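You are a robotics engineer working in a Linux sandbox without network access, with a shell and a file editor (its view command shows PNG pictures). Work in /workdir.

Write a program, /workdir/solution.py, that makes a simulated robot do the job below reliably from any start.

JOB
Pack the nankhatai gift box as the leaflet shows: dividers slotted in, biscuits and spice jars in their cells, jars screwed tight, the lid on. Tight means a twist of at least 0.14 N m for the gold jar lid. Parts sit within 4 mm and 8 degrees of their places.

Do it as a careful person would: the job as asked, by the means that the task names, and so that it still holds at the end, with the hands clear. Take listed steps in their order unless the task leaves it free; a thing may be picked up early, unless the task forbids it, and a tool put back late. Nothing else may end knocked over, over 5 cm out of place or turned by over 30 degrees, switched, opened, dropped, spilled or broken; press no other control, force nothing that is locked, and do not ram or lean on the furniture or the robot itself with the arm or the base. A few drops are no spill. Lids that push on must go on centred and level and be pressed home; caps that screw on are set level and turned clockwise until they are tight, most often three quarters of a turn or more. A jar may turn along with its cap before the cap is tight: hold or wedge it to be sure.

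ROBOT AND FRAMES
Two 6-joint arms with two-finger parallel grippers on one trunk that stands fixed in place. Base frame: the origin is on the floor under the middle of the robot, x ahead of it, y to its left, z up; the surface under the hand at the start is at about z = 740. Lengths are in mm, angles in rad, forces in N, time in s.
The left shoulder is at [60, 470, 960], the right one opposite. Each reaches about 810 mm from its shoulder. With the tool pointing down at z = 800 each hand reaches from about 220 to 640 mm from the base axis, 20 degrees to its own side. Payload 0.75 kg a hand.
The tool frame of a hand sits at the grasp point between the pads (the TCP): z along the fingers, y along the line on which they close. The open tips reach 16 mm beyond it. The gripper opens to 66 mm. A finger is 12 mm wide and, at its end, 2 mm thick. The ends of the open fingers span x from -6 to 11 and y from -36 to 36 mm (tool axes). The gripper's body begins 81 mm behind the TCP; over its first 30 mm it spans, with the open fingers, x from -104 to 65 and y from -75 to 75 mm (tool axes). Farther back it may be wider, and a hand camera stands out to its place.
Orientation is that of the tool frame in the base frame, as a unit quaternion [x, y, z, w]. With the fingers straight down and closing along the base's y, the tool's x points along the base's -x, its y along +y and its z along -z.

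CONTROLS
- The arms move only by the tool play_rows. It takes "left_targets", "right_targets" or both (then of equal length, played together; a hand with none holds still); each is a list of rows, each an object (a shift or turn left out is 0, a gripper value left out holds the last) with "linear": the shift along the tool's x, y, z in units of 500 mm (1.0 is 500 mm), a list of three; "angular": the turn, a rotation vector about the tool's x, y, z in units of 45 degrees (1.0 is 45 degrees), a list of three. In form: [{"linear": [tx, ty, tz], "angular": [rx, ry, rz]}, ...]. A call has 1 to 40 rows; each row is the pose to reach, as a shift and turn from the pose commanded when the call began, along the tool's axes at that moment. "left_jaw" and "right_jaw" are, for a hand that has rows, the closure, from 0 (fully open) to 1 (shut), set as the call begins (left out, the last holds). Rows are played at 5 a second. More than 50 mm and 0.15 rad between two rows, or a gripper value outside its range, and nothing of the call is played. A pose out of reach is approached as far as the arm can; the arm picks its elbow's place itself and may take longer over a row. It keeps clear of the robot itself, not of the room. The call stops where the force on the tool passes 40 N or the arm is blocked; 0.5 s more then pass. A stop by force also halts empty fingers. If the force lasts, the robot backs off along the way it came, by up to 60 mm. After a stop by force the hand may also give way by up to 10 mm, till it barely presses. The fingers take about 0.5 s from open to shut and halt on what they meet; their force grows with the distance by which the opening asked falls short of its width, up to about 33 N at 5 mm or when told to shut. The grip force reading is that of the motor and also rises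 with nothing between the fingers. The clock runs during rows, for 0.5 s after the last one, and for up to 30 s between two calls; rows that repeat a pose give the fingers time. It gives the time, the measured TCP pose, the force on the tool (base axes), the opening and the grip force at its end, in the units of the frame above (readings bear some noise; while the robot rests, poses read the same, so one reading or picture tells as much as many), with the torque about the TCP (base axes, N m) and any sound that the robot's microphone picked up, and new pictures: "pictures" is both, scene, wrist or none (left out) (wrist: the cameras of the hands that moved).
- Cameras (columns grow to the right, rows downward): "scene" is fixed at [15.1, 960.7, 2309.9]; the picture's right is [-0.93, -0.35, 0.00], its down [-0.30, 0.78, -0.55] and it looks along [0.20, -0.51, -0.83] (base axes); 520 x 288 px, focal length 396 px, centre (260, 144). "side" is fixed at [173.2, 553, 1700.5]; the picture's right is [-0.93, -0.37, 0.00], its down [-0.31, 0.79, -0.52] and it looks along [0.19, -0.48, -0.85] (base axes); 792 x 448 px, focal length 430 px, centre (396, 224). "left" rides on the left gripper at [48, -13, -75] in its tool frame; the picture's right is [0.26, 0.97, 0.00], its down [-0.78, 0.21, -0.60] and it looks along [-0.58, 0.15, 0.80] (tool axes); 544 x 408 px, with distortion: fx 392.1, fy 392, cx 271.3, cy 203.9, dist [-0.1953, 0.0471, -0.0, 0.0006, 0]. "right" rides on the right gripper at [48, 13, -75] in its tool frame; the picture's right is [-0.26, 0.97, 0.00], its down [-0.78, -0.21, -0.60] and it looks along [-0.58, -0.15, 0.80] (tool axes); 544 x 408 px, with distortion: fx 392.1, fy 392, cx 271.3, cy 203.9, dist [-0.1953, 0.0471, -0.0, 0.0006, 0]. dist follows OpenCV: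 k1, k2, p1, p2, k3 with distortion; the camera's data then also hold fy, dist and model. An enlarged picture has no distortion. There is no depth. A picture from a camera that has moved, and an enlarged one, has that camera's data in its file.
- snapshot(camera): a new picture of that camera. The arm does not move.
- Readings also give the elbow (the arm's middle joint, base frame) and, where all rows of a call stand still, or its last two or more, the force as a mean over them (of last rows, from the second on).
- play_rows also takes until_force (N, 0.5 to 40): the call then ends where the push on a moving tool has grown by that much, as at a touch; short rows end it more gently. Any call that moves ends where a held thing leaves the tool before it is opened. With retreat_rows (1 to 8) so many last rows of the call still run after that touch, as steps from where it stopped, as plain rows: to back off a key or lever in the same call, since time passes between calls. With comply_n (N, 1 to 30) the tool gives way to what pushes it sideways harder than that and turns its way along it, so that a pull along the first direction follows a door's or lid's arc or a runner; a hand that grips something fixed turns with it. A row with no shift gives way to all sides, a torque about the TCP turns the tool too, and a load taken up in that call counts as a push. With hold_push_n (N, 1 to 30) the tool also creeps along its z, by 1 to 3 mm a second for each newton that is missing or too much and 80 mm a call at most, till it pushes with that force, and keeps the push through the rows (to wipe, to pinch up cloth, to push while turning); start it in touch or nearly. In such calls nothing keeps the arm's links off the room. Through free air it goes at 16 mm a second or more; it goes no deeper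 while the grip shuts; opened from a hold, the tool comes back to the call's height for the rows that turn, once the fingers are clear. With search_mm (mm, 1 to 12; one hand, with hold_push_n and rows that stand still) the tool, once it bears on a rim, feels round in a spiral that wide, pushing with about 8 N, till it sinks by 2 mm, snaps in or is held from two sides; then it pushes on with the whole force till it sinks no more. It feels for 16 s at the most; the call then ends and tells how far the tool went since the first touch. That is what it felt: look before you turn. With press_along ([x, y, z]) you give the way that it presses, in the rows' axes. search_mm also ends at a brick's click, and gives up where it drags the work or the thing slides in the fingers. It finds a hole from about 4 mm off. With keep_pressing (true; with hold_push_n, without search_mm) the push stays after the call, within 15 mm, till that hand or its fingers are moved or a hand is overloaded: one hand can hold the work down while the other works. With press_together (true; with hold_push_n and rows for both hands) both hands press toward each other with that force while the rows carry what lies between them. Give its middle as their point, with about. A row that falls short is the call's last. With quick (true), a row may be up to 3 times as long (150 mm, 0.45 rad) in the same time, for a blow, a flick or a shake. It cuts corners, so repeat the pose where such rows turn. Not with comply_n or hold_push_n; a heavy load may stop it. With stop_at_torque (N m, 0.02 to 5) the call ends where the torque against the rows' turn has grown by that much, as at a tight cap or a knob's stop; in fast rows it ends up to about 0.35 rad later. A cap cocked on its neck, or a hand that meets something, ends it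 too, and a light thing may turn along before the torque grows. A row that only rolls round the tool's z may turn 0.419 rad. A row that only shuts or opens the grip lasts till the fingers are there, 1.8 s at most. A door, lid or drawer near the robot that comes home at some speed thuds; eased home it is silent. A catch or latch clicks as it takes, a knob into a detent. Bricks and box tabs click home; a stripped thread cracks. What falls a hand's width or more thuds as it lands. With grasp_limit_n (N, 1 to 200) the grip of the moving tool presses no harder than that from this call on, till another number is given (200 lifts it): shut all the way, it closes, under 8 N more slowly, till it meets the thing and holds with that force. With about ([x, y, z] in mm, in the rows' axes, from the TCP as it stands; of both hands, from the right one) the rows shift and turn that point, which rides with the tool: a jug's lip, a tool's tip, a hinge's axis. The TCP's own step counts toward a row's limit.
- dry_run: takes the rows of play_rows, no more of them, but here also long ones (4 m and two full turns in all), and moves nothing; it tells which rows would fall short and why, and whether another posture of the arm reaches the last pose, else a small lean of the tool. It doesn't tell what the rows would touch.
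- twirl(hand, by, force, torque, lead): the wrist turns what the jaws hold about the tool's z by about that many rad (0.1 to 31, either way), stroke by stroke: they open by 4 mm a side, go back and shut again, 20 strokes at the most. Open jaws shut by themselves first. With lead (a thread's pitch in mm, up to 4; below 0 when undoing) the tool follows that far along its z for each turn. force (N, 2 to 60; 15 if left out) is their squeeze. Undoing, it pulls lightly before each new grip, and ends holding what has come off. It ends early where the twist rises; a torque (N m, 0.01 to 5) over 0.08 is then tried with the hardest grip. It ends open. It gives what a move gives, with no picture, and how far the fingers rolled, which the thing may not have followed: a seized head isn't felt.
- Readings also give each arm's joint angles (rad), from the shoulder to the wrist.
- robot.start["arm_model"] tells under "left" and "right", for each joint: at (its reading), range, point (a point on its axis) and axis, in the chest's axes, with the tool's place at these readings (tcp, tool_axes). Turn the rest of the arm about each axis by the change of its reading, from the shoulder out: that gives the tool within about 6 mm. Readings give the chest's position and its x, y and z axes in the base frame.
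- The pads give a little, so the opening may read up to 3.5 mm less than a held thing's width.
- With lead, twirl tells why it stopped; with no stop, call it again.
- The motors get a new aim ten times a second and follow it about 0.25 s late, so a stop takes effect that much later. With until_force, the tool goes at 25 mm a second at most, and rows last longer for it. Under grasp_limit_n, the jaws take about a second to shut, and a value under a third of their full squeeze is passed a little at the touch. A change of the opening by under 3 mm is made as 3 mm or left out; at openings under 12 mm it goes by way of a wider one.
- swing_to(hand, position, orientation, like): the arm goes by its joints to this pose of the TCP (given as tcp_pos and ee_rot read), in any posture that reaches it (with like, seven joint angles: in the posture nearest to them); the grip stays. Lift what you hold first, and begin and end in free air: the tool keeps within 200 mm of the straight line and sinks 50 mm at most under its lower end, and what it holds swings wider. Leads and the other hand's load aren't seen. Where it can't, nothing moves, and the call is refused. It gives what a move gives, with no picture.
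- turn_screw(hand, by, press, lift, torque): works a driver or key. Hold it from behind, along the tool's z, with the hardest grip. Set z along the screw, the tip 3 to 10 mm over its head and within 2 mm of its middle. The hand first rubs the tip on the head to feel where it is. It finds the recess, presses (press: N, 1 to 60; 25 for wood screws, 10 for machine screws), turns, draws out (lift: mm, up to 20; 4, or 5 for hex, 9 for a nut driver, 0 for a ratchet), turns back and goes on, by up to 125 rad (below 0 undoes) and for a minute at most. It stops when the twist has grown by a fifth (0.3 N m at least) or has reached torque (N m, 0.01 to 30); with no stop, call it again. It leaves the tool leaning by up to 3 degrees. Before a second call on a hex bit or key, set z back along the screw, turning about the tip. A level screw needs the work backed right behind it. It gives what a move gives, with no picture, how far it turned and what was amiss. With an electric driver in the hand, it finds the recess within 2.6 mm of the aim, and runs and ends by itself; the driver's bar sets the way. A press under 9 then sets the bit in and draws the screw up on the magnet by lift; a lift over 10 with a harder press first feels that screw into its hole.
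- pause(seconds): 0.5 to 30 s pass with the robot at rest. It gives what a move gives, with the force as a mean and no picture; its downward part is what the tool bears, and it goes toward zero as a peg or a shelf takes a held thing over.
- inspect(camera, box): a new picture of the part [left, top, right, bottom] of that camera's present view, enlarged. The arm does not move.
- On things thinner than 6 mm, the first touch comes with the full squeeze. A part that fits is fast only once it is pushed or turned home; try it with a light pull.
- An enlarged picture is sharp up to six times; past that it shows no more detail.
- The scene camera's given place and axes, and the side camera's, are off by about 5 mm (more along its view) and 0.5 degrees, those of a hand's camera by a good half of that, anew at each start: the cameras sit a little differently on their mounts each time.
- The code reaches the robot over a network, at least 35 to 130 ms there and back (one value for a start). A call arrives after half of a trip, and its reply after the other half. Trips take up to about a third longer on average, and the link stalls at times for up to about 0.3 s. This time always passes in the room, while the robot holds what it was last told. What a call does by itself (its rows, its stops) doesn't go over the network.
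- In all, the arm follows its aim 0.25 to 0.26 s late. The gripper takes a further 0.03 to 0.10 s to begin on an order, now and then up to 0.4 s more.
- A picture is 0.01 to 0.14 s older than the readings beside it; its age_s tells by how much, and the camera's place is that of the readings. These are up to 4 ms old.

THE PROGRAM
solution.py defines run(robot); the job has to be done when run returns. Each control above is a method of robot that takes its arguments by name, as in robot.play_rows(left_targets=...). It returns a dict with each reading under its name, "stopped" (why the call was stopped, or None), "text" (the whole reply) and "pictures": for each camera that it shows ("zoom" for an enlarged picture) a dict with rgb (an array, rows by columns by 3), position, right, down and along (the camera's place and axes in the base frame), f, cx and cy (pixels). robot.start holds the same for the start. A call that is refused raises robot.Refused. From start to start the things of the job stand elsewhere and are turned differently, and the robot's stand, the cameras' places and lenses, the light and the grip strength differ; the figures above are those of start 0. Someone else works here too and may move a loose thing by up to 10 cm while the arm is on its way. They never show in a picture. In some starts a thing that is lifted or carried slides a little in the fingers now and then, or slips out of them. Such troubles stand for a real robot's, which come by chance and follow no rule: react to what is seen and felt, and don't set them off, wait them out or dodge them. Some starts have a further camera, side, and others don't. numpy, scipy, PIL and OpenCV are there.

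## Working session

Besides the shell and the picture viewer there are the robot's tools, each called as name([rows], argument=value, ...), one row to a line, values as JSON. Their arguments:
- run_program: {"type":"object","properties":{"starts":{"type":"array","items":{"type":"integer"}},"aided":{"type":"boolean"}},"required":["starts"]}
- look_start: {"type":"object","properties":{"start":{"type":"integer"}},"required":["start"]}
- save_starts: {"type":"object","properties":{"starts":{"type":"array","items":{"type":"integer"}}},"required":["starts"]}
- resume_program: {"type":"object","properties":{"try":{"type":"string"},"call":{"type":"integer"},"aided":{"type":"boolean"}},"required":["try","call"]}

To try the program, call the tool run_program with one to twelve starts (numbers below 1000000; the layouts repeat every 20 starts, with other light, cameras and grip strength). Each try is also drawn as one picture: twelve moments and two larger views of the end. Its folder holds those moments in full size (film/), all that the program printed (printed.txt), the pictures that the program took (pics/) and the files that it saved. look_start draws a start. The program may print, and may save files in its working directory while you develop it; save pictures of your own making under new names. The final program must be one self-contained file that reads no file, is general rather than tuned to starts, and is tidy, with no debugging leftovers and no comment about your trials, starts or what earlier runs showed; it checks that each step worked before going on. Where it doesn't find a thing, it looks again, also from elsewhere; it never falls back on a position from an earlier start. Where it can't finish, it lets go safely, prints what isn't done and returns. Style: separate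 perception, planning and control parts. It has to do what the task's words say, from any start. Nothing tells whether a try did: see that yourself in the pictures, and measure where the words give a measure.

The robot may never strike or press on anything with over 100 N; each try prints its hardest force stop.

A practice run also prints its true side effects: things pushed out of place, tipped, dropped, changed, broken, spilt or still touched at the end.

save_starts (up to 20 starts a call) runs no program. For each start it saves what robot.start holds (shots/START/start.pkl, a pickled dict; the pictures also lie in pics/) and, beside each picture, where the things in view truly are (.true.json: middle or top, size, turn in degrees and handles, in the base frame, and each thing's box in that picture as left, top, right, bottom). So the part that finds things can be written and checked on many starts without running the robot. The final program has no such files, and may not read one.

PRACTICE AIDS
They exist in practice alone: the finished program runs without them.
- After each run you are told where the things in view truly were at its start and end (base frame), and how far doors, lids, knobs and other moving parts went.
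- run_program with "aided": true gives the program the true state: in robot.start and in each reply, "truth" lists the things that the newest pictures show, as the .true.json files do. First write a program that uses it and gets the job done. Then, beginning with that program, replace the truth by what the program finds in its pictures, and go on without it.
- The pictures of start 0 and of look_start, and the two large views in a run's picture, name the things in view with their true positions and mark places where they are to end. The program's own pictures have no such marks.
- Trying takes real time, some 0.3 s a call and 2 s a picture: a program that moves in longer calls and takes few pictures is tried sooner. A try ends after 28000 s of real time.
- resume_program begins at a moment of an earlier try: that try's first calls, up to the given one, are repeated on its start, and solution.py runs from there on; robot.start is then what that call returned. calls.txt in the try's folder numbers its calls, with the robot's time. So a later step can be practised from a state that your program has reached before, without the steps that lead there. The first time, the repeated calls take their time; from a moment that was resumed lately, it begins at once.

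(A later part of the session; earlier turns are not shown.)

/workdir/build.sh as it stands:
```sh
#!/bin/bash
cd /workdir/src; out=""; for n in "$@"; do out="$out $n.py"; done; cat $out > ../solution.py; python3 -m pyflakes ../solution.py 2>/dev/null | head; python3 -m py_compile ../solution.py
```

```bash
cd /workdir; ls; wc -l src/*; cat b.sh; cat src/a_geom.py
```

```text
__pycache__
b.sh
build.sh
cases.pkl
crop.py
crops.py
e1.py
e2.py
e3.py
e4.py
e5.py
err.pkl
fit1.pkl
fit2.pkl
kin.py
kin_test.py
lg.sh
lib0.py
lib1.py
lib2.py
lib3.py
lib4.py
mont.py
pics
run.txt
runs
shots
show.py
show_truth.py
show_truth2.py
solution.py
src
start0
sub.py
t1.py
t10.py
t11.py
t12.py
t13.py
t14.py
t15.py
t2.py
t20.py
t21.py
t22.py
t23.py
t24.py
t25.py
t26.py
t27.py
t28.py
t29.py
t3.py
t30.py
t31.py
t32.py
t33.py
t34.py
t35.py
t36.py
t37.py
t38.py
t4.py
t40.py
t41.py
t42.py
t43.py
t44.py
t45.py
t46.py
t47.py
t48.py
t49.py
t5.py
t50.py
t6.py
t7.py
t8.py
t9.py
truth_all.pkl
v
views.py
vis0.py
    169 src/a_geom.py
    211 src/b_vision.py
    276 src/c_parts.py
    168 src/d_find.py
     91 src/dev.py
     75 src/e_calib.py
    203 src/f_scene.py
    335 src/g_plan.py
    146 src/h_arm.py
    409 src/i_job.py
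      0 src/old
   2083 total
#!/bin/bash
# ./b.sh [run call]: development build;  ./b.sh final
cd /workdir
if [ "$1" = final ]; then ./build.sh a_geom b_vision c_parts d_find e_calib f_scene g_plan h_arm i_job; exit; fi
./build.sh a_geom b_vision c_parts d_find e_calib f_scene g_plan h_arm i_job dev
[ -n "$1" ] && sed -i "s/^RESUME=None/RESUME=('$1',$2)/" solution.py
exit 0
"""Packs the nankhatai gift box in the order of its leaflet.

The hands calibrate themselves on the box, find the parts with their cameras,
and look at every part before, while and after they carry it.
Lengths are in mm; a pose is a 4 x 4 matrix in the base frame.
"""
import itertools
from dataclasses import dataclass

import cv2
import numpy as np
from scipy import ndimage, sparse
from scipy.optimize import least_squares
from scipy.spatial import ConvexHull
from scipy.spatial.transform import Rotation

# =============================================================================
# Geometry
# =============================================================================

DEG = np.pi / 180
EX, EY, EZ = np.eye(3)


def turn(rotvec):
    return Rotation.from_rotvec(rotvec).as_matrix()


def rotvec(matrix):
    return Rotation.from_matrix(matrix[:3, :3]).as_rotvec()


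def about(axis):
    """The function that gives the rotations about this axis for one angle or many."""
    cross = np.cross(np.eye(3), axis)
    square = cross @ cross

    def rotation(angle):
        angle = np.asarray(angle, float)[..., None, None]
        return np.eye(3) + np.sin(angle) * cross + (1 - np.cos(angle)) * square
    return rotation


rot_x, rot_y, rot_z = map(about, np.eye(3))


def pose(position=(0, 0, 0), rotation=np.eye(3)):
    out = np.zeros(np.broadcast_shapes(np.shape(position)[:-1], rotation.shape[:-2]) + (4, 4))
    out[..., :3, :3], out[..., :3, 3], out[..., 3, 3] = rotation, position, 1
    return out


def flat_pose(x, y, z, yaw=0.0):
    return pose(np.stack(np.broadcast_arrays(x, y, z), -1), rot_z(yaw))


def inverse(a):
    return pose(-a[:3, :3].T @ a[:3, 3], a[:3, :3].T)


def apply(a, points):
    return np.asarray(points, float) @ a[:3, :3].T + a[:3, 3]


def apply_each(poses, points):
    return points @ np.swapaxes(poses[..., :3, :3], -1, -2) + poses[..., None, :3, 3]


def shifted(a, shift):
    return pose(a[..., :3, 3] + shift, a[..., :3, :3])


def nudged(a, step):
    """The pose shifted by step[:3] and turned about its own origin by step[3:] (base axes)."""
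    return pose(a[:3, 3] + step[:3], turn(step[3:]) @ a[:3, :3])


def difference(a, b):
    """The step that nudges b to a."""
    return np.r_[a[:3, 3] - b[:3, 3], rotvec(a[:3, :3] @ b[:3, :3].T)]


def is_slight(step, shift, angle):
    return norm(step[:3]) < shift and norm(step[3:]) < angle


def yaw_of(a):
    return np.arctan2(a[..., 1, 0] - a[..., 0, 1], a[..., 0, 0] + a[..., 1, 1])


def tilt_of(a):
    return np.arccos(np.minimum(1.0, abs(a[..., 2, 2])))


def facing_like(a, b):
    """The pose, or the same turned half round, whichever has its x axis nearer to that of b."""
    return a if a[:3, 0] @ b[:3, 0] >= 0 else a @ flat_pose(0, 0, 0, np.pi)


def wrapped(angle, period=2 * np.pi):
    return (angle + period / 2) % period - period / 2


def norm(v):
    return np.linalg.norm(v, axis=-1)


def unit(v):
    return v / np.maximum(norm(v), 1e-9)[..., None]


def grid(*axes):
    """Every combination of these values, one in each row."""
    return np.stack(np.meshgrid(*axes, indexing="ij"), -1).reshape(-1, len(axes)).astype(float)


def aligning(a, b):
    """The least rotation that takes the direction a to the direction b."""
    axis = np.cross(a, b)
    return turn(unit(axis) * np.arctan2(norm(axis), a @ b))


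def orthonormal(matrix):
    u, _, v = np.linalg.svd(matrix)
    return u @ v


TOOL_DOWN = rot_y(np.pi)


class Kinematics:
    """Closed-form kinematics of one arm, with the lengths of robot.start["arm_model"]."""

    def __init__(self, start, side):
        model = start["arm_model"][side]
        self.joints = [i for i, axis in enumerate(model["axis"]) if np.any(axis)]
        points = np.array(model["point"])[self.joints] + start["chest position"]
        self.limits = np.array(model["range"])[self.joints]
        self.sense = np.sign(model["axis"][0][2])
        self.shoulder = points[1]
        upper = points[2] - points[1]
        self.upper = norm(upper)
        self.crank = np.arctan2(norm(upper[:2]) * np.sign(upper[:2] @ (points[4] - points[1])[:2]),
                                upper[2]) - model["at"][1]
        self.fore = norm(points[4] - points[2])
        self.hand = norm(np.add(model["tcp"], start["chest position"]) - points[4])

    def forward(self, joints):
        q = np.moveaxis(joints, -1, 0)
        swing = rot_z(self.sense * q[0])
        fore = swing @ rot_y(q[1] + q[2])
        tool = fore @ rot_z(self.sense * q[3]) @ rot_y(q[4]) @ rot_z(self.sense * q[5])
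        upper = swing @ rot_y(q[1] + self.crank)
        return pose(self.shoulder + self.upper * upper[..., 2] + self.fore * fore[..., 2]
                    + self.hand * tool[..., 2], tool)

    def inverse(self, tool, least_bend=0.0):
        """Joint angles with the elbow up and the wrist bent down; past its reach the arm falls short."""
        wrist = tool[..., :3, 3] - self.hand * tool[..., :3, 2] - self.shoulder
        heading = np.arctan2(wrist[..., 1], wrist[..., 0])
        bend = np.arccos(np.clip((norm(wrist) ** 2 - self.upper ** 2 - self.fore ** 2)
                                 / (2 * self.upper * self.fore), -1, np.cos(least_bend)))
        upper = (np.arctan2(norm(wrist[..., :2]), wrist[..., 2])
                 - np.arctan2(self.fore * np.sin(bend), self.upper + self.fore * np.cos(bend)))
        m = rot_y(-upper - bend) @ rot_z(-heading) @ tool[..., :3, :3]
        return np.stack([self.sense * heading, upper - self.crank, bend + self.crank,
                         self.sense * np.arctan2(m[..., 1, 2], m[..., 0, 2]),
                         np.arccos(np.clip(m[..., 2, 2], -1, 1)),
                         self.sense * np.arctan2(m[..., 2, 1], -m[..., 2, 0])], -1)wc: src/old: Is a directory
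```

```bash
cd /workdir; cat src/i_job.py
```

```text
# =============================================================================
# Control: looking about
# =============================================================================

class Scout:
    """Moves the hands, one at a time, and keeps the scene up to date with their cameras."""
    ROUGHLY = [20, 20, 15, 0.1, 0.1, 0.1]
    CALIBRATION_VIEWS = [(420, 10, 0, 0), (320, 10, 0, 0), (230, 25, 0, 0), (400, 40, 0, 0), (250, 15, 25, 40),
                         (250, 20, 0, 90), (250, 15, -25, -40), (250, 20, 0, -90), (350, 30, -20, -30),
                         (350, 30, 20, 30)]
    SURVEY_AIMS = [(330, 60), (470, 60), (610, 60), (610, 270), (470, 270), (330, 270),
                   (330, 480), (470, 480), (610, 480)]

    def __init__(self, robot):
        self.scene = Scene()
        self.arms = left, right = Arm(robot, "left"), Arm(robot, "right")
        left.other, right.other = right, left
        self.models = [arm.model for arm in self.arms]

    def travel(self, arm, target, opening=None):
        points, thing = hand_points(opening or arm.gap), arm.load and arm.load.thing
        if thing:
            points = np.vstack([points] + [block.faces(10) for block in thing.shape.blocks(inverse(arm.load.hold))])
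        arm.follow(route(arm.model, arm.tool, target, points, self.scene.obstacles(thing)), opening=opening)

    def park(self, arm):
        if norm(difference(arm.tool, arm.rest)[:3]) > 80:
            self.travel(arm, arm.rest)

    def go(self, arm, target, opening=None):
        self.park(arm.other)
        self.travel(arm, target, opening)

    def look(self, arm, target, *wishes, **more):
        tool = viewpoint(arm.model, self.scene.obstacles(), np.array(target, float), *wishes, **more)
        if tool is None:
            raise Trouble(f"the {arm.side} hand has no place to look from")
        self.go(arm, tool, None if arm.load else Arm.OPEN)
        return arm.picture()

    def look_over(self, arm, middle, aside=0):
        """A picture of the whole box or lid."""
        return self.look(arm, middle - 45 * rot_z(heading(arm.model, middle))[:, 0], 320, -12, aside)

    def nearest_arm(self, point):
        return min(self.arms, key=lambda arm: norm(point - arm.kinematics.shoulder) + 1000 * bool(arm.load))

    def calibrate(self):
        """Each hand looks at the box from many sides; all begins anew if the box moves meanwhile."""
        for aim in ((500, 0), (420, 120), (420, -80), (500, 0), (350, 0)):
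            rough = search_box(self.look(self.arms[0], aim + (TABLE,), 450, 10), self.ROUGHLY, UPRIGHT_READING)
            if rough and self.calibrate_on(Calibration(self.models, rough.pose)):
                return
        raise Trouble("the box is not to be found")

    def calibrate_on(self, calibration):
        for arm in self.arms:
            floors, misses = [], 0
            for view in self.CALIBRATION_VIEWS:
                floor = self.sight_box(arm, calibration, view)
                floors += [] if floor is None else [floor]
                misses += floor is None
                if misses == 3:
                    return False
            arm.cast += np.median(np.vstack(floors), 0) - WHITE
        self.scene.box = calibration.box
        return any(self.sight_box(self.arms[0], calibration, view) is not None for view in self.CALIBRATION_VIEWS[1:3])

    def sight_box(self, arm, calibration, view):
        """Adds a view to the calibration and gives the tones of the box's floor in it; None if it is of no use."""
        picture = self.look(arm, calibration.box[:3, 3], *view)
        fit = fit_outline([picture], box_outline, calibration.box, self.ROUGHLY, (30, 20, 12, 6, 3, 2))
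        if not fit.good(0.6, 80):
            fit = search_box(picture, self.ROUGHLY, calibration.box)
        if fit and fit.good(0.6, 80) and calibration.add(arm.model, arm.joints, picture, fit):
            return floor_tones(picture, fit.pose)
        return None

    def survey(self, out=-10):
        """Pictures of the whole table."""
        return [self.look(arm, (x, y * np.sign(arm.rest[1, 3]), TABLE + 10), 390, out, facing=0)
                for arm in self.arms for x, y in self.SURVEY_AIMS]

    def explore(self):
        self.calibrate()
        pictures = self.survey()
        self.find_box(self.arms[1])
        self.scene.edges, self.scene.fixtures = find_surroundings(pictures, self.scene.box)
        self.scene.take_stock(pictures)
        if not self.knows_all():
            self.scene.take_stock(self.survey(out=12))

    def knows_all(self):
        return not any(self.scene.missing(kind) for kind in KINDS)

    def follow_traces(self):
        """Looks for what has gone missing around the places where it last was."""
        while self.scene.traces:
            trace = self.scene.traces.pop()
            for out, aside in ((-10, 0), (10, 20), (10, -20)):
                if not self.knows_all():
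                    self.scene.take_stock([self.look(self.nearest_arm(trace), trace, 340, out, aside)])

    def find_box(self, arm):
        """A picture of the box, which is searched for if it isn't where it was."""
        for aside in (0, 20, -20):
            picture = self.look_over(arm, self.scene.box[:3, 3] + BOX_RIM * EZ, aside)
            if self.refit_box(arm, picture) is not None:
                return picture
            wide = self.look(arm, self.scene.box[:3, 3], 450, 0, aside)
            fit = search_box(wide, [20, 20, 2, 0.01, 0.01, 0.1], self.scene.box)
            if fit:
                self.scene.move_box(fit.pose)
        raise Trouble("the box is not to be found")

    def refit_box(self, arm, picture):
        load = arm.load
        held = load.thing.shape.screens(arm.tool @ inverse(load.hold)) if load else []
        return self.scene.refit_box(picture, load and load.thing, held)

    def look_closely(self, arm, thing, aside=0):
        if thing.shape in DIVIDERS:
            facing = heading(arm.model, thing.middle)
            facing += wrapped(yaw_of(thing.pose) + np.pi / 2 - facing, np.pi)
            return self.look(arm, thing.middle, 260, 8, aside, facing=facing)
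        if thing.shape is LID:
            return self.look_over(arm, thing.middle, aside)
        return self.look(arm, thing.middle, 190, -12, aside)

    def locate(self, arm, thing):
        """Finds a loose thing again from close by."""
        for aside in (0, 22):
            picture = self.look_closely(arm, thing, aside)
            spot = flat_pose(*thing.middle, yaw_of(thing.pose))
            fit = fit_resting([picture], thing.shape, spot, self.scene.screens_near(thing))
            if thing.shape.is_clear(fit):
                thing.pose = fit.pose
                return
        self.scene.lose(thing, thing.middle)
        raise Trouble(f"the {thing.kind.name} is no longer where it was")

    def check_box(self, arm, new=None):
        """Looks into the box. What isn't in its place on a closer look counts as loose again."""
        scene, picture = self.scene, self.find_box(arm)
        for thing in scene.packed():
            if thing.shape in DIVIDERS and thing is not new:
                continue
            spread = [1, 0.7, 2, 0.003, 0.03, 0.01] if thing.shape in DIVIDERS else [1.5, 1.5, 0.1, 1e-3, 1e-3, 0.04]
            for aside in (None, 0, 18):
                closer = picture if aside is None else self.look_closely(arm, thing, aside)
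                if aside is not None:
                    self.refit_box(arm, closer)
                fit = scene.refit(thing, closer, spread)
                is_there = thing.shape.is_clear(fit) if thing.shape in DIVIDERS else scene.shows(closer, thing)
                if (is_there or thing is not new) and scene.is_in_place(thing):
                    break
            else:
                print(f"The {thing.kind.name} isn't in its place.")
                thing.packed = None


# =============================================================================
# Control: the job
# =============================================================================

class Packer(Scout):
    """Works through the leaflet's steps; after any trouble it looks again and takes up the work anew."""
    PATIENCE = 14
    TIGHT = 0.19    # N m, with a margin over what is asked for

    def work(self):
        self.explore()
        setbacks = 0
        while self.scene.to_do() and setbacks < self.PATIENCE:
            count = len(self.scene.to_do())
            try:
                self.do(easiest_step(self.models, self.scene))
            except Trouble as trouble:
                print(f"Trouble: {trouble}.")
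                self.recover()
            setbacks += len(self.scene.to_do()) >= count

    def do(self, step):
        scene = self.scene
        if step.kind is None:
            self.bring_box(step)
            return self.tighten(step)
        for out in (-10, 12):
            if not scene.loose(step.kind):
                scene.take_stock(self.survey(out))
        thing = choose_thing(self.models, scene, step)
        if thing is None:
            raise Trouble(f"no {step.kind.name} is to be found")
        self.bring_box(step, [take_option(model, scene, thing) for model in self.models])
        arm = min(self.arms, key=lambda arm: plan_grasp(arm.model, scene, thing, step)[0])
        self.locate(arm, thing)
        self.take(arm, thing, step)
        self.put(arm, step)
        return self.check_lid(arm, thing) if thing.shape is LID else self.check_part(arm, thing, step)

    def bring_box(self, step, options=None):
        """Slides the box to where the step can be done well."""
        for _ in range(3):
            free = [arm.model for arm in self.arms if not arm.load]
            slide = plan_slide(self.models, free, self.scene, step, options)
            if slide is None:
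                return
            self.slide_box(self.arms[self.models.index(slide.model)], slide)

    def slide_box(self, arm, slide):
        scene = self.scene
        self.find_box(arm)
        if norm(difference(scene.box, slide.path[0])[:3]) > 6:
            return
        self.go(arm, shifted(scene.box @ slide.hold, 28 * EZ), WALL_GRIP.opening)
        arm.move(scene.box @ slide.hold)
        arm.shut(WALL_GRIP)
        hold = inverse(scene.box) @ arm.tool
        tools = [arm.tool] + list(slide.path[1:] @ hold)
        try:
            arm.follow([q for a, b in zip(tools, tools[1:]) for q in line(arm.model, a, b, 8)], touch=True)
        finally:
            scene.move_box(arm.tool @ inverse(hold))
        arm.relax()
        arm.open(WALL_GRIP.release)
        arm.rise(45)
        self.check_box(arm)

    def take(self, arm, thing, step):
        scene, grip = self.scene, GRIPS[thing.shape]
        above = (thing.shape.top - grip.tips + 14) * EZ
        for _ in range(3):
            cost, grasp = plan_grasp(arm.model, scene, thing, step)
            if not np.isfinite(cost):
                raise Trouble(f"the {thing.kind.name} is out of reach")
            before = thing.pose
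            self.go(arm, thing.pose @ shifted(grasp, above), opening_for(scene, thing))
            if not thing.shape.is_clear(scene.refit(thing, arm.picture(), [2.5, 2.5, 1.5, 0.015, 0.015, 0.04])):
                self.locate(arm, thing)
            elif is_slight(difference(thing.pose, before), 4, 5 * DEG):
                break
        else:
            raise Trouble(f"the {thing.kind.name} isn't seen clearly")
        arm.move(thing.pose @ shifted(grasp, (thing.shape.top - grip.tips + 3) * EZ))
        arm.move(thing.pose @ grasp, step=6)
        arm.shut(grip)
        arm.load = Load(thing, pinched(inverse(thing.pose) @ arm.tool, grasp))
        arm.rise(24)

    def put(self, arm, step):
        thing = arm.load.thing
        for _ in range(5):
            place = self.line_up(arm, step)
            if self.lower(arm, place):
                break
            print(f"The {thing.kind.name} has caught on something.")
            arm.relax()
            arm.rise(24)
        else:
            raise Trouble(f"the {thing.kind.name} won't go in")
        self.let_go(arm)
        thing.pose, thing.packed = flat_pose(*thing.pose[:2, 3], place[2, 3], yaw_of(thing.pose)), step

    def line_up(self, arm, step):
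        """Brings the held thing over its place, sees both in one picture and gives that place."""
        scene, load = self.scene, arm.load
        grip = GRIPS[load.thing.shape]
        for _ in range(6):
            cost, place = plan_place(arm.model, scene, load.thing, step, load.hold)
            if not np.isfinite(cost):
                raise Trouble(f"the place of the {load.thing.kind.name} is out of reach")
            target = shifted(scene.box @ place, grip.hover * EZ) @ load.hold
            self.go(arm, target)
            if not arm.holds(grip):
                raise Trouble(f"the {load.thing.kind.name} has slipped out")
            picture = arm.picture()
            load.hold = refit_hold(picture, arm.tool, load.thing.shape, load.hold)
            box = self.refit_box(arm, picture)
            if box is None:
                self.find_box(arm)
                self.bring_box(step, [Option(arm.model, load.hold[None], load.hold[None], np.zeros(1))])
            elif is_slight(difference(shifted(box @ place, grip.hover * EZ) @ load.hold, target), 4, 3 * DEG):
                return box @ place
        raise Trouble(f"the {load.thing.kind.name} can't be lined up")

    @staticmethod
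    def lower(arm, place):
        """Lowers the held thing and seats it; False if it comes down on something before."""
        grip, hold = GRIPS[arm.load.thing.shape], arm.load.hold

        def height():
            return (arm.tool @ inverse(hold) - place)[2, 3]

        arm.reach(shifted(place, (grip.entry + 4) * EZ) @ hold)
        for level in sorted({max(grip.entry - 10, grip.drop), grip.drop}, reverse=True):
            arm.move(shifted(place, level * EZ) @ hold, step=4, touch=True)
            if height() > level + 6.5:
                arm.wiggle(shifted(place, (height() - 7) * EZ) @ hold)
                arm.move(shifted(place, level * EZ) @ hold, step=4, touch=True)
            if height() > level + 6.5:
                return False
        for _ in range(2 if grip.press else 0):
            arm.press(grip.press)
            if height() < 1.5:
                break
        return height() < grip.drop + 3

    @staticmethod
    def let_go(arm):
        thing, grip = arm.load.thing, GRIPS[arm.load.thing.shape]
        arm.relax()
        thing.pose = arm.tool @ inverse(arm.load.hold)
        arm.open(grip.release)
        arm.rise(thing.shape.top - grip.tips + 12)

    def check_part(self, arm, thing, step):
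        self.check_box(arm, thing)
        if step.jar and thing.packed:
            jar = self.scene.packed_for(step.jar)
            jar.shape, jar.pose = CLOSED_JAR, shifted(jar.pose, (thing.pose - jar.pose)[:3, 3] * [1, 1, 0])
            self.scene.things.remove(thing)

    def check_lid(self, arm, lid):
        self.locate(arm, lid)
        if not self.scene.is_in_place(lid):
            lid.packed = None

    def tighten(self, step):
        """Screws a cap down, stroke by stroke; the jar's corners wedge in its cell and hold it."""
        scene, grip = self.scene, CAP_TWIST_GRIP
        jar = scene.packed_for(step.jar)
        arm = min(self.arms, key=lambda arm: twist_costs(arm.model, scene.box, step))
        cap = Thing(JAR_CAP, jar.pose @ pose(CAP_SET_ON * EZ))
        above = (grip.tips + FINGER[0, 0]) * EZ
        self.go(arm, wound_up(arm.model, cap.pose[:3, 3] + above + 25 * EZ), grip.opening)
        if not CAP.is_clear(scene.refit(cap, arm.picture(), [2.5, 2.5, 1.5, 0.01, 0.01, 0.01], jar)):
            raise Trouble(f"the lid of the {jar.kind.name} isn't where it was")
        point = cap.pose[:3, 3] + above
        for _ in range(4):
            arm.move(wound_up(arm.model, point), step=6)
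            arm.shut(grip)
            arm.press(grip.press)
            tight = self.stroke(arm)
            arm.relax()
            if tight:
                jar.shape = TIGHT_JAR
                arm.follow([arm.joints + WEDGE_TURN * Arm.ROLL], touch=True)
                arm.relax()
            arm.open(grip.release)
            if tight:
                break
            point = arm.tool[:3, 3]
            arm.follow([np.r_[arm.joints[:5], ROLL_LIMIT]])
        arm.rise(25)
        self.check_box(arm)

    def stroke(self, arm):
        """Rolls the wrist clockwise; True once the cap is tight."""
        twists = [0.0]
        while arm.joints[5] > -ROLL_LIMIT + 0.2:
            arm.play([arm.command - (0.25 if twists[-1] < 0.045 else 0.06) * Arm.ROLL], hold=2)
            twists.append(arm.twist())
            if min(twists[-2:]) > self.TIGHT:
                return True
        return False

    def free_hands(self):
        """Puts back what is held, lets go and rises."""
        for arm in self.arms:
            load = arm.load
            arm.relax()
            if load and arm.holds(GRIPS[load.thing.shape]):
                self.go(arm, shifted(load.thing.pose, 30 * EZ) @ load.hold)
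                arm.move(load.thing.pose @ load.hold, step=5, touch=True)
                self.let_go(arm)
                continue
            if load:
                fallen = arm.tool @ inverse(load.hold)
                load.thing.pose = flat_pose(*fallen[:2, 3], load.thing.pose[2, 3], yaw_of(fallen))
            arm.open(min(arm.gap + 10, Arm.OPEN))
            if arm.tool[2, 3] < TABLE + 110:
                arm.rise(50)

    def recover(self):
        try:
            self.free_hands()
            self.check_box(self.nearest_arm(self.scene.box[:3, 3]))
            self.follow_traces()
        except Trouble as trouble:
            print(f"More trouble: {trouble}.")


def run(robot):
    packer = Packer(robot)
    try:
        packer.work()
    except Trouble as trouble:
        print(f"Giving up: {trouble}.")
    try:
        if any(arm.load for arm in packer.arms):
            packer.free_hands()
        for arm in packer.arms:
            packer.park(arm)
    except Trouble as trouble:
        print(f"The hands aren't clear: {trouble}.")
    left = [step.name for step in packer.scene.to_do()]
    print(f"Not done: {len(left)} steps, from '{left[0]}' on." if left else "The box is packed and closed.")
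```

```bash
cd /workdir; cat src/b_vision.py src/c_parts.py
```

```text
# =============================================================================
# Perception: pictures and the fitting of outlines to them
# =============================================================================

def tones(rgb):
    """Redness, yellowness and brightness as logarithms: their steps don't depend on the light."""
    log = np.log(np.asarray(rgb, np.float32) + 4)
    return np.stack([log[..., 0] - log[..., 1], log[..., 1] - log[..., 2], log.mean(-1)], -1)


def sample(image, pixels):
    grid = pixels.reshape(len(pixels), -1, 2).astype(np.float32)
    out = cv2.remap(image, grid, None, cv2.INTER_LINEAR, borderMode=cv2.BORDER_REPLICATE)
    return out.reshape(pixels.shape[:-1] + image.shape[2:])


class Picture:
    """A picture with the true pose of its camera and a mask of what the fingers hide."""

    def __init__(self, shot, camera, cast=np.zeros(3, np.float32)):
        self.camera = camera
        self.rgb = shot["rgb"].astype(np.float32)
        self.tones = tones(cv2.GaussianBlur(self.rgb, (0, 0), 0.7)) - cast
        self.size = np.array(self.rgb.shape[1::-1])
        self.focal = np.array([shot["f"], shot.get("fy", shot["f"])])
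        self.centre = np.array([shot["cx"], shot["cy"]]) - 0.5
        self.dist = np.array(shot.get("dist", np.zeros(5)))
        self.hidden = np.zeros(self.rgb.shape[:2], np.uint8)

    def project(self, points):
        local = (np.asarray(points, float) - self.camera[:3, 3]) @ self.camera[:3, :3]
        flat = local[..., :2] / np.maximum(local[..., 2:], 1.0)
        x, y = flat[..., 0], flat[..., 1]
        k1, k2, p1, p2, k3 = self.dist
        r2 = np.minimum(x * x + y * y, 1.5)
        gain = 1 + r2 * (k1 + r2 * (k2 + r2 * k3))
        bent = np.stack([x * gain + 2 * p1 * x * y + p2 * (r2 + 2 * x * x),
                         y * gain + 2 * p2 * x * y + p1 * (r2 + 2 * y * y)], -1)
        return bent * self.focal + self.centre

    def shows(self, pixels, margin=3):
        inside = np.all((pixels > margin) & (pixels < self.size - 1 - margin), -1)
        index = np.clip(pixels, 0, self.size - 1).astype(int)
        return inside & (self.hidden[index[..., 1], index[..., 0]] == 0)

    def hide(self, points, margin=3):
        """Masks the convex body with these corners."""
        hull = cv2.convexHull(np.clip(self.project(points), -4000, 4000).astype(np.int32))
        cv2.fillConvexPoly(self.hidden, hull, 1)
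        cv2.polylines(self.hidden, [hull], True, 1, 2 * margin)


ANY = np.zeros(3)
RADIAL = np.array([rot_z(angle)[:, 0] for angle in np.arange(48) * np.pi / 24])


class Outline:
    """Points on a part's visible edges, in its own frame.

    Each has the edge's direction, the way across it and the step in tones that is
    expected that way (zero where any step will do).
    """

    def __init__(self, spacing=6.0):
        self.rows, self.spacing = [], np.clip(spacing, 2.0, 6.0)

    def add(self, points, along, across, step):
        self.rows.append(np.stack(np.broadcast_arrays(points, along, across, step), 1).astype(float))

    def line(self, a, b, across, step, spacing=None, along=None):
        count = max(2, int(round(norm(b - a) / (spacing or self.spacing))))
        points = a + np.outer((np.arange(count) + 0.5) / count, b - a)
        self.add(points, unit(b - a if along is None else along), across, step)

    def ring(self, radius, height, step, keep=slice(None)):
        """A level circle; keep picks some of its points."""
        self.add(radius * RADIAL[keep] + height * EZ, np.cross(EZ, RADIAL[keep]), RADIAL[keep], step)

    def contour(self, eye, core, first, second, rounding):
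        """What stands out against the background of a rounded edge between two square faces."""
        core, first, second = np.broadcast_arrays(core, first, second)
        along = np.cross(first, second)
        normal = unit(np.cross(along, core - eye))
        a, b = (normal * first).sum(1), (normal * second).sum(1)
        keep = a * b > 0
        normal = (normal * np.sign(a)[:, None])[keep]
        self.add(core[keep] + rounding * normal, along[keep], normal, ANY)

    def include(self, outline, at, eye):
        """Adds the outline of another part that has this pose in this one's frame."""
        self.add(*outline(apply(inverse(at), eye)).arrays(at))

    def arrays(self, part_pose):
        rows = np.concatenate(self.rows)
        rotation = part_pose[:3, :3].T
        return apply(part_pose, rows[:, 0]), rows[:, 1] @ rotation, rows[:, 2] @ rotation, rows[:, 3]


@dataclass
class Block:
    """A cuboid, with rounded upright edges, that stands for a thing in checks of sight and clearance."""
    pose: np.ndarray
    half: np.ndarray
    rounding: float = 0.0

    def cuts(self, eye, points):
        """Which lines of sight from the eye to the points pass through the block."""
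        local = inverse(self.pose)
        start = apply(local, eye)
        way = apply(local, points) - start
        way = np.where(abs(way) < 1e-6, 1e-6, way)
        a, b = (-self.half - start) / way, (self.half - start) / way
        enter, leave = np.minimum(a, b).max(1), np.maximum(a, b).min(1)
        return (enter < leave) & (leave > 0) & (enter < 1 - 1.0 / norm(way))

    def aside(self, points):
        """How far the points lie beside the block, whatever their height; below 0 within it."""
        flat = abs((points - self.pose[:3, 3]) @ self.pose[:3, :2]) - self.half[:2] + self.rounding
        return norm(np.maximum(flat, 0)) + np.minimum(flat.max(-1), 0) - self.rounding

    def distance(self, points):
        side, above = self.aside(points), abs((points - self.pose[:3, 3]) @ self.pose[:3, 2]) - self.half[2]
        return np.hypot(np.maximum(side, 0), np.maximum(above, 0)) + np.minimum(np.maximum(side, above), 0)

    def faces(self, spacing):
        """Points all over its top and its bottom."""
        xs, ys = (np.linspace(-half, half, int(2 * half / spacing) + 2) for half in self.half[:2])
        return apply(self.pose, grid(xs, ys, (-self.half[2], self.half[2])))


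def find_edges(picture, pixels, normals, steps, reach):
    """Distance along each normal to the best edge within reach pixels, and whether there is one."""
    offsets = np.arange(-reach - 3, reach + 3.01, 0.5)
    sideways = np.stack([normals[:, 1], -normals[:, 0]], 1)
    grid = (pixels[:, None, None] + offsets[None, :, None, None] * normals[:, None, None]
            + np.array([-1, 0, 1])[None, None, :, None] * sideways[:, None, None])
    profile = sample(picture.tones, grid).mean(2)
    change = profile[:, 6:] - profile[:, :-6]
    size = (steps ** 2).sum(1)[:, None]
    strength = np.where(size > 0, (change * steps[:, None]).sum(2) / np.maximum(size, 1e-6),
                        norm(change * [3.5, 3.5, 2.5]))[:, 3:-3]
    near = offsets[6:-6]
    peak = strength >= ndimage.maximum_filter1d(strength, 5, axis=1)
    best = (np.minimum(strength, 1.2) * peak * (1 - 0.4 * (near / (reach + 1)) ** 2)).argmax(1)
    rows = np.arange(len(pixels))
    colours = sample(picture.rgb, grid).mean(2)[rows[:, None], best[:, None] + np.arange(1, 12)]
    span = colours[:, -1] - colours[:, 0]
    mix = ((colours - colours[:, :1]) * span[:, None]).sum(2) / ((span ** 2).sum(1)[:, None] + 1e-6)
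    distance = near[best] + 2.75 - 0.5 * np.clip(mix, 0, 1).sum(1)
    found = (strength[rows, best] > 0.3) & picture.shows(pixels + distance[:, None] * normals, 2)
    return distance, found


@dataclass
class Fit:
    """A part's fitted pose, the information behind it and how much of its outline matched."""
    pose: np.ndarray
    information: np.ndarray
    matched: int
    seen: int

    @property
    def share(self):
        return self.matched / max(self.seen, 1)

    @property
    def merit(self):
        return self.matched * self.share

    def good(self, share, count):
        return self.share >= share and self.matched >= count


def edge_equations(picture, outline, part_pose, reach, blocks):
    """Linear equations, in pixels, for the nudge that lays the outline on the picture's edges."""
    eye = picture.camera[:3, 3]
    points, along, across, steps = outline(apply(inverse(part_pose), eye)).arrays(part_pose)
    pixels = picture.project(points)
    seen = picture.shows(pixels)
    for block in blocks:
        seen &= ~block.cuts(eye, points)
    if not seen.any():
        return np.zeros((0, 6)), np.zeros(0), 0
    points, along, across, steps, pixels = (a[seen] for a in (points, along, across, steps, pixels))
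    slope = (picture.project(points[:, None] + 0.1 * np.eye(3)) - pixels[:, None]) * 10
    tangent = unit(np.einsum("ni,nij->nj", along, slope))
    normals = np.stack([-tangent[:, 1], tangent[:, 0]], 1)
    normals *= np.where(np.einsum("ni,nij,nj->n", across, slope, normals) < 0, -1, 1)[:, None]
    distance, found = find_edges(picture, pixels, normals, steps, reach)
    gain = np.einsum("nij,nj->ni", slope, normals)
    return np.hstack([gain, np.cross(points - part_pose[:3, 3], gain)])[found], distance[found], len(points)


def fit_outline(pictures, outline, guess, spread, reaches=(10, 6, 3, 2), blocks=(), start=None, axes=np.eye(3)):
    """Fits a part's pose to pictures. spread (mm, rad, along these axes) says how far it may be from the guess."""
    frame = np.kron(np.eye(2), axes)
    prior = frame / np.square(spread) @ frame.T
    current = guess if start is None else start
    for reach in reaches:
        parts = [edge_equations(p, outline, current, reach, blocks) for p in pictures]
        gain, distance = np.vstack([p[0] for p in parts]), np.concatenate([p[1] for p in parts])
        off, step = difference(current, guess), np.zeros(6)
        for scale in np.geomspace(reach, max(0.5, reach / 6), 6):
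            weight = 1 / (1 + ((distance - gain @ step) / scale) ** 2) / max(1.0, scale ** 2)
            information = (gain.T * weight) @ gain
            step = np.linalg.solve(information + prior, (gain.T * weight) @ distance - prior @ off)
        current = nudged(current, step)
    matched = int((abs(distance - gain @ step) < 1.2).sum())
    return Fit(current, information, matched, sum(p[2] for p in parts))


# =============================================================================
# Perception: the shapes of the parts (each part's origin is the middle of its foot)
# =============================================================================

TABLE = 740.0
BOX_FOOT = np.array([106.0, 98.5])      # half sizes; x is the box's long way
BOX_OUTER = np.array([100.5, 93.0])
BOX_INNER = np.array([92.5, 85.0])
BOX_FLOOR, BOX_RIM = 6.3, 27.0
GROOVE_AT = np.array([31.25, 28.75])
GROOVE_HALF = 1.65

GOLD, WOOD, WHITE, RED = np.array([[0.13, 0.69, 0], [0.24, 0.37, 0], [0, 0.09, 0], [1.3, -0.1, 0]])
DARKER = np.array([0, 0, -0.35])


def walls():
    """For each side of a rectangle: its axis, its outward normal and its direction."""
    return [(axis, sign * np.eye(3)[axis], np.eye(3)[1 - axis]) for axis in (0, 1) for sign in (1, -1)]


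def box_outline(eye):
    out = Outline(norm(eye) / 45)
    for axis, normal, along in walls():
        inner, outer, foot, groove = BOX_INNER[axis], BOX_OUTER[axis], BOX_FOOT[axis], GROOVE_AT[1 - axis]
        side = eye @ normal

        def edge(offset, height, a, b, across, step):
            base = offset * normal + height * EZ
            out.line(base + a * along, base + b * along, across, step)

        end = BOX_INNER[1 - axis] - 3
        for a, b in ((-end, -groove - 5), (5 - groove, groove - 5), (groove + 5, end)):
            edge(inner, BOX_FLOOR if side < inner else BOX_RIM, a, b, -normal, WHITE - GOLD)
            if side < inner - 25:
                edge(inner, BOX_RIM, a, b, -normal - EZ, DARKER)
        end = BOX_OUTER[1 - axis] - 2
        covered = (outer - side) * (BOX_RIM - BOX_FLOOR) / max(eye[2] - BOX_RIM, 1.0)
        if side > outer:
            edge(outer, BOX_FLOOR, -end, end, normal, RED - GOLD)
        elif covered < foot - outer - 2:
            edge(outer, BOX_RIM, -end, end, normal, RED - GOLD)
        elif covered > foot - outer + 1:
            edge(outer, BOX_RIM, -end, end, normal, WOOD - GOLD)
        if side > outer + 25:
            edge(outer, BOX_RIM, -end, end, normal - EZ, DARKER)
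        if side < inner - 25:
            for at, lip in itertools.product((-groove, groove), (-1, 1)):
                base = inner * normal + (at + lip * GROOVE_HALF) * along
                out.line(base + (BOX_FLOOR + 2) * EZ, base + (BOX_RIM - 4) * EZ, -lip * along, DARKER, 2.5)
    return out


DIVIDER_HALF, DIVIDER_TOP = 1.25, 21.0


def divider_outline(eye, length, notch_at, notches_up):
    """The long edges and, where the face is seen, the ends and the notches' lips (sought lengthwise)."""
    out = Outline(norm(eye) / 45)
    side, end = np.copysign(1, eye[1]) * EY, length / 2
    near, far, top = side * DIVIDER_HALF, -side * DIVIDER_HALF, DIVIDER_TOP * EZ
    for a, b in ((4 - end, -notch_at - 5), (5 - notch_at, notch_at - 5), (notch_at + 5, end - 4)):
        out.line(a * EX + far + top, b * EX + far + top, EZ - side, ANY)
        out.line(a * EX + near + top, b * EX + near + top, side - EZ, DARKER)
        out.line(a * EX + near, b * EX + near, side - EZ, ANY)
    for sign in (-1, 1) if abs(eye[1]) > 0.22 * eye[2] else ():
        base = sign * end * EX + (far if sign * eye[0] > end else near)
        out.line(base + 4 * EZ, base + 17 * EZ, sign * EX, ANY, 1.5, np.cross(EX, eye))
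        for lip in (-1, 1):
            base = (sign * notch_at + lip * GROOVE_HALF) * EX + near + (12 if notches_up else 4) * EZ
            out.line(base, base + 5 * EZ, -lip * EX, ANY, 1.5, np.cross(EX, eye))
    return out


JAR_HALF, JAR_SHOULDER, JAR_TOP, JAR_DISC = 23.0, 30.0, 44.0, 14.5
FILL_HALF, FILL_TOP, FILL_ROUNDING = 20.6, 28.0, 2.5


def filling_outline(eye, neck_radius, neck_heights):
    """The spice that fills a jar's body, where the neck doesn't hide it and the glass doesn't bend the view."""
    out = Outline()
    half, high = FILL_HALF - FILL_ROUNDING, FILL_TOP - FILL_ROUNDING
    for normal in RADIAL[::12]:
        along = np.cross(EZ, normal)
        top = half * normal + np.outer(np.arange(-15, 16, 3), along) + high * EZ
        passing = [norm((top + FILL_ROUNDING * normal + (eye - top) * (z - high) / (eye[2] - high))[:, :2])
                   for z in neck_heights]
        out.contour(eye, top[np.min(passing, 0) > neck_radius + 1], normal, EZ, FILL_ROUNDING)
        if 0 < eye @ normal - half < 0.4 * (eye[2] - high):
            out.add(top + 3.7 * normal + FILL_ROUNDING * EZ, along, normal, ANY)
        if norm(eye[:2]) > 0.4 * eye[2]:
            corner = half * (normal + along) + np.outer(np.linspace(12, high - 1, 5), EZ)
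            out.contour(eye, corner, normal, along, FILL_ROUNDING)
    return out


def jar_outline(eye):
    out = filling_outline(eye, JAR_DISC, [JAR_TOP - 2])
    out.ring(JAR_DISC, JAR_TOP, ANY)
    return out


CAP_RADIUS, CAP_FACE, CAP_TOP = 21.0, 20.1, 12.0
CAP_SET_ON, CAP_TIGHT = 37.7, 35.5      # the height of the cap's foot on its jar


def cap_outline(eye):
    out = Outline()
    near = RADIAL @ eye > CAP_RADIUS + 0.2 * eye[2]
    out.ring(CAP_FACE, CAP_TOP, ANY, ~near)
    out.ring(CAP_FACE, CAP_TOP, DARKER, near)
    out.ring(CAP_RADIUS, 0.3, ANY, near)
    return out


def capped_jar_outline(eye, height):
    out = filling_outline(eye, CAP_RADIUS, [height, height + CAP_TOP])
    out.include(cap_outline, pose(height * EZ), eye)
    return out


CASE_RADIUS, CASE_INSIDE, CASE_FOOT, CASE_RIM, BISCUIT_TOP = 24.5, 23.4, 21.2, 20.7, 33.0
DOME, DOME_MIDDLE = np.array([21.8, 21.8, 14.0]), 20.0 * EZ


def biscuit_outline(eye):
    """The biscuit's dome, the rim of its paper case beyond a dark gap, and the case's foot."""
    out = Outline()
    sight = (eye - DOME_MIDDLE) / DOME
    axis, near = unit(sight), 1 / norm(sight)
    first = unit(np.cross(axis, EX + 0.1 * EY))
    radial = RADIAL[:, :2] @ [first, np.cross(axis, first)]
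    points = (near * axis + np.sqrt(1 - near ** 2) * radial) * DOME + DOME_MIDDLE
    at_rim = norm((points + (eye - points) * ((CASE_RIM - points[:, 2:]) / (eye[2] - points[:, 2:])))[:, :2])
    for keep, step in ((at_rim < CASE_INSIDE - 0.5, DARKER),
                       ((at_rim > CASE_INSIDE + 1.5) & (points[:, 2] > CASE_RIM), ANY)):
        out.add(points[keep], unit(np.cross(axis, radial) * DOME)[keep], unit(radial / DOME)[keep], step)
    rim = (CASE_INSIDE * RADIAL + CASE_RIM * EZ - DOME_MIDDLE) / DOME
    way = unit(sight - rim)
    nearest = np.maximum(-(rim * way).sum(1), 0)[:, None]
    out.ring(CASE_INSIDE, CASE_RIM, -DARKER, norm(rim + nearest * way) > 1.04)
    out.ring(CASE_FOOT, 0, ANY, RADIAL @ eye > CASE_FOOT + 0.35 * eye[2])
    return out


LID_HALF, LID_WINDOW, LID_TOP = np.array([105.5, 98.0]), np.array([79.5, 72.0]), 55.0
KNOB_RADIUS, KNOB_TOP = 12.0, 76.0
REDDER = np.array([0.9, -0.1, 0])


def lid_outline(eye):
    out = Outline(norm(eye) / 60)
    for axis, normal, along in walls():
        def edge(offset, height, end, across, step):
            base = offset * normal + height * EZ
            out.line(base - end * along, base + end * along, across, step)

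        outer, end = LID_HALF[axis], LID_HALF[1 - axis] - 4
        if eye @ normal > outer:
            edge(outer, 0, end, normal - EZ, -REDDER)
        else:
            edge(outer, LID_TOP, end, normal, -REDDER)
        if eye @ normal > outer + 25:
            edge(outer, LID_TOP, end, normal - EZ, DARKER)
        if eye @ normal > -LID_WINDOW[axis]:
            edge(LID_WINDOW[axis], LID_TOP, LID_WINDOW[1 - axis] - 4, normal, REDDER)
    out.ring(KNOB_RADIUS - 2, KNOB_TOP, ANY, slice(0, None, 2))
    return out


FINGER = np.array([[16, -3, 9, 2], [-50, -29, 29, 28], [-70, -22, 22, 24]])   # z; back, front, thickness
PAD, PAD_HALF = np.array([2.0, 0, 10]), 6.0     # the middle of the fingers' ends, in the tool frame


def finger_points(gap, sign, levels=FINGER[:, 0], across=2):
    """Points on one finger, a wedge that widens from its tip, in the tool frame."""
    sections = [[np.interp(-z, -FINGER[:, 0], column) for column in FINGER.T] for z in levels]
    return np.vstack([grid(np.linspace(back, front, across), sign * (gap / 2 + np.array([0, thickness])), [z])
                      for z, back, front, thickness in sections])


@dataclass(eq=False)
class Shape:
    outline: callable
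    solids: list    # (half sizes, foot, top, rounding) of the blocks that it fills
    middle: float   # the height at which its colour is seen
    turns: int      # how many ways round it looks the same
    proof: float    # the share of its outline that has to match before it counts as found

    @property
    def top(self):
        return self.solids[-1][2]

    @property
    def alike(self):
        """The turns that leave it looking the same."""
        return flat_pose(0, 0, 0, np.arange(self.turns) * 2 * np.pi / self.turns)

    def is_clear(self, fit):
        return fit.good(min(self.proof, 0.55), 15)

    def blocks(self, at):
        return [Block(at @ pose((0, 0, (foot + top) / 2)), np.r_[half, (top - foot) / 2], rounding)
                for half, foot, top, rounding in self.solids]

    def screens(self, at):
        """What of it may hide an edge from a camera; a divider is too thin and the lid has a window."""
        return [] if self.turns == 2 else self.blocks(at)


def disc(radius, foot, top):
    return (radius, radius), foot, top, radius


def divider_shape(length, notch_at, notches_up):
    return Shape(lambda eye: divider_outline(eye, length, notch_at, notches_up),
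                 [((length / 2, DIVIDER_HALF), 0, DIVIDER_TOP, 0)], 14, 2, 0.62)


def capped_jar_shape(height):
    return Shape(lambda eye: capped_jar_outline(eye, height),
                 [JAR.solids[0], disc(CAP_RADIUS, height, height + CAP_TOP)], 35, 4, 0.5)


LONG, SHORT = divider_shape(192, GROOVE_AT[0], True), divider_shape(177, GROOVE_AT[1], False)
DIVIDERS = LONG, SHORT
JAR = Shape(jar_outline, [((JAR_HALF, JAR_HALF), 0, JAR_SHOULDER, 3), disc(18, JAR_SHOULDER, JAR_TOP)], 35, 4, 0.5)
CLOSED_JAR, TIGHT_JAR = capped_jar_shape(CAP_SET_ON), capped_jar_shape(CAP_TIGHT)
CAP = Shape(cap_outline, [disc(CAP_RADIUS, 0, CAP_TOP)], CAP_TOP, 24, 0.6)
BISCUIT = Shape(biscuit_outline, [disc(CASE_RADIUS, 0, 24), disc(17, 24, BISCUIT_TOP)], 24, 24, 0.4)
LID = Shape(lid_outline, [(LID_HALF, 0, LID_TOP, 0), disc(KNOB_RADIUS, LID_TOP, KNOB_TOP)], LID_TOP, 2, 0.55)


def box_blocks(box):
    thickness = BOX_OUTER - BOX_INNER
    blocks = [Block(box @ pose(BOX_FLOOR / 2 * EZ), np.r_[BOX_FOOT, BOX_FLOOR / 2])]
    for axis, normal, along in walls():
        half = abs(normal) * thickness[axis] / 2 + along * BOX_OUTER[1 - axis] + BOX_RIM / 2 * EZ
        blocks.append(Block(box @ pose(normal * (BOX_OUTER[axis] - thickness[axis] / 2) + BOX_RIM / 2 * EZ), half))
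    return blocks


@dataclass(eq=False)
class Colour:
    tones: list     # one or more looks
    spread: tuple

    def likeness(self, values):
        return np.exp(-0.5 * np.min([(((values - look) / self.spread) ** 2).sum(-1) for look in self.tones], 0))


@dataclass(eq=False)
class Kind:
    name: str
    shape: Shape
    colour: Colour


LONG_DIVIDER = Kind("long divider", LONG, Colour([(0.13, 0.65, -0.7)], (0.15, 0.3, 0.8)))
SHORT_DIVIDER = Kind("short divider", SHORT, Colour([(0, 0.05, -0.5)], (0.12, 0.13, 0.8)))
SAFFRON = Kind("saffron jar", JAR, Colour([(0.6, 0.42, -0.62)], (0.16, 0.16, 0.5)))
PISTACHIO = Kind("pistachio jar", JAR, Colour([(-0.18, 0.56, -0.58)], (0.1, 0.2, 0.5)))
CLOVE = Kind("clove jar", JAR, Colour([(0.05, 0.04, -1.02)], (0.06, 0.09, 0.4)))
JAR_CAP = Kind("jar lid", CAP, Colour([(0.14, 0.74, -0.38), (0.06, 0.58, -0.1), (0, 0.38, 0.08)], (0.06, 0.12, 0.3)))
COCOA = Kind("cocoa biscuit", BISCUIT, Colour([(0.28, 0.22, -1.1)], (0.07, 0.1, 0.4)))
ROSE = Kind("rose biscuit", BISCUIT, Colour([(0.31, 0.02, -0.4), (0.16, 0.1, -0.1)], (0.07, 0.08, 0.35)))
CARDAMOM = Kind("cardamom biscuit", BISCUIT, Colour([(0.13, 0.47, -0.4), (0.03, 0.5, -0.15)], (0.045, 0.08, 0.3)))
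BOX_LID = Kind("box lid", LID, Colour([(1.1, -0.1, -1.2)], (0.5, 0.3, 0.8)))

MAT = 8.0
TABLE_TOP = Colour([(0.15, 0.31, -0.25)], (0.06, 0.07, 0.4))
MATS = Colour([(-0.31, -0.26, -0.65)], (0.13, 0.14, 0.5)), Colour([(-0.06, -0.02, -0.88)], (0.045, 0.06, 0.3))
PAPER = Colour([(0, 0.05, -0.1)], (0.06, 0.08, 0.3))
EMPTY_CELL = Colour([(0, 0.1, -0.3)], (0.06, 0.08, 0.3))
```

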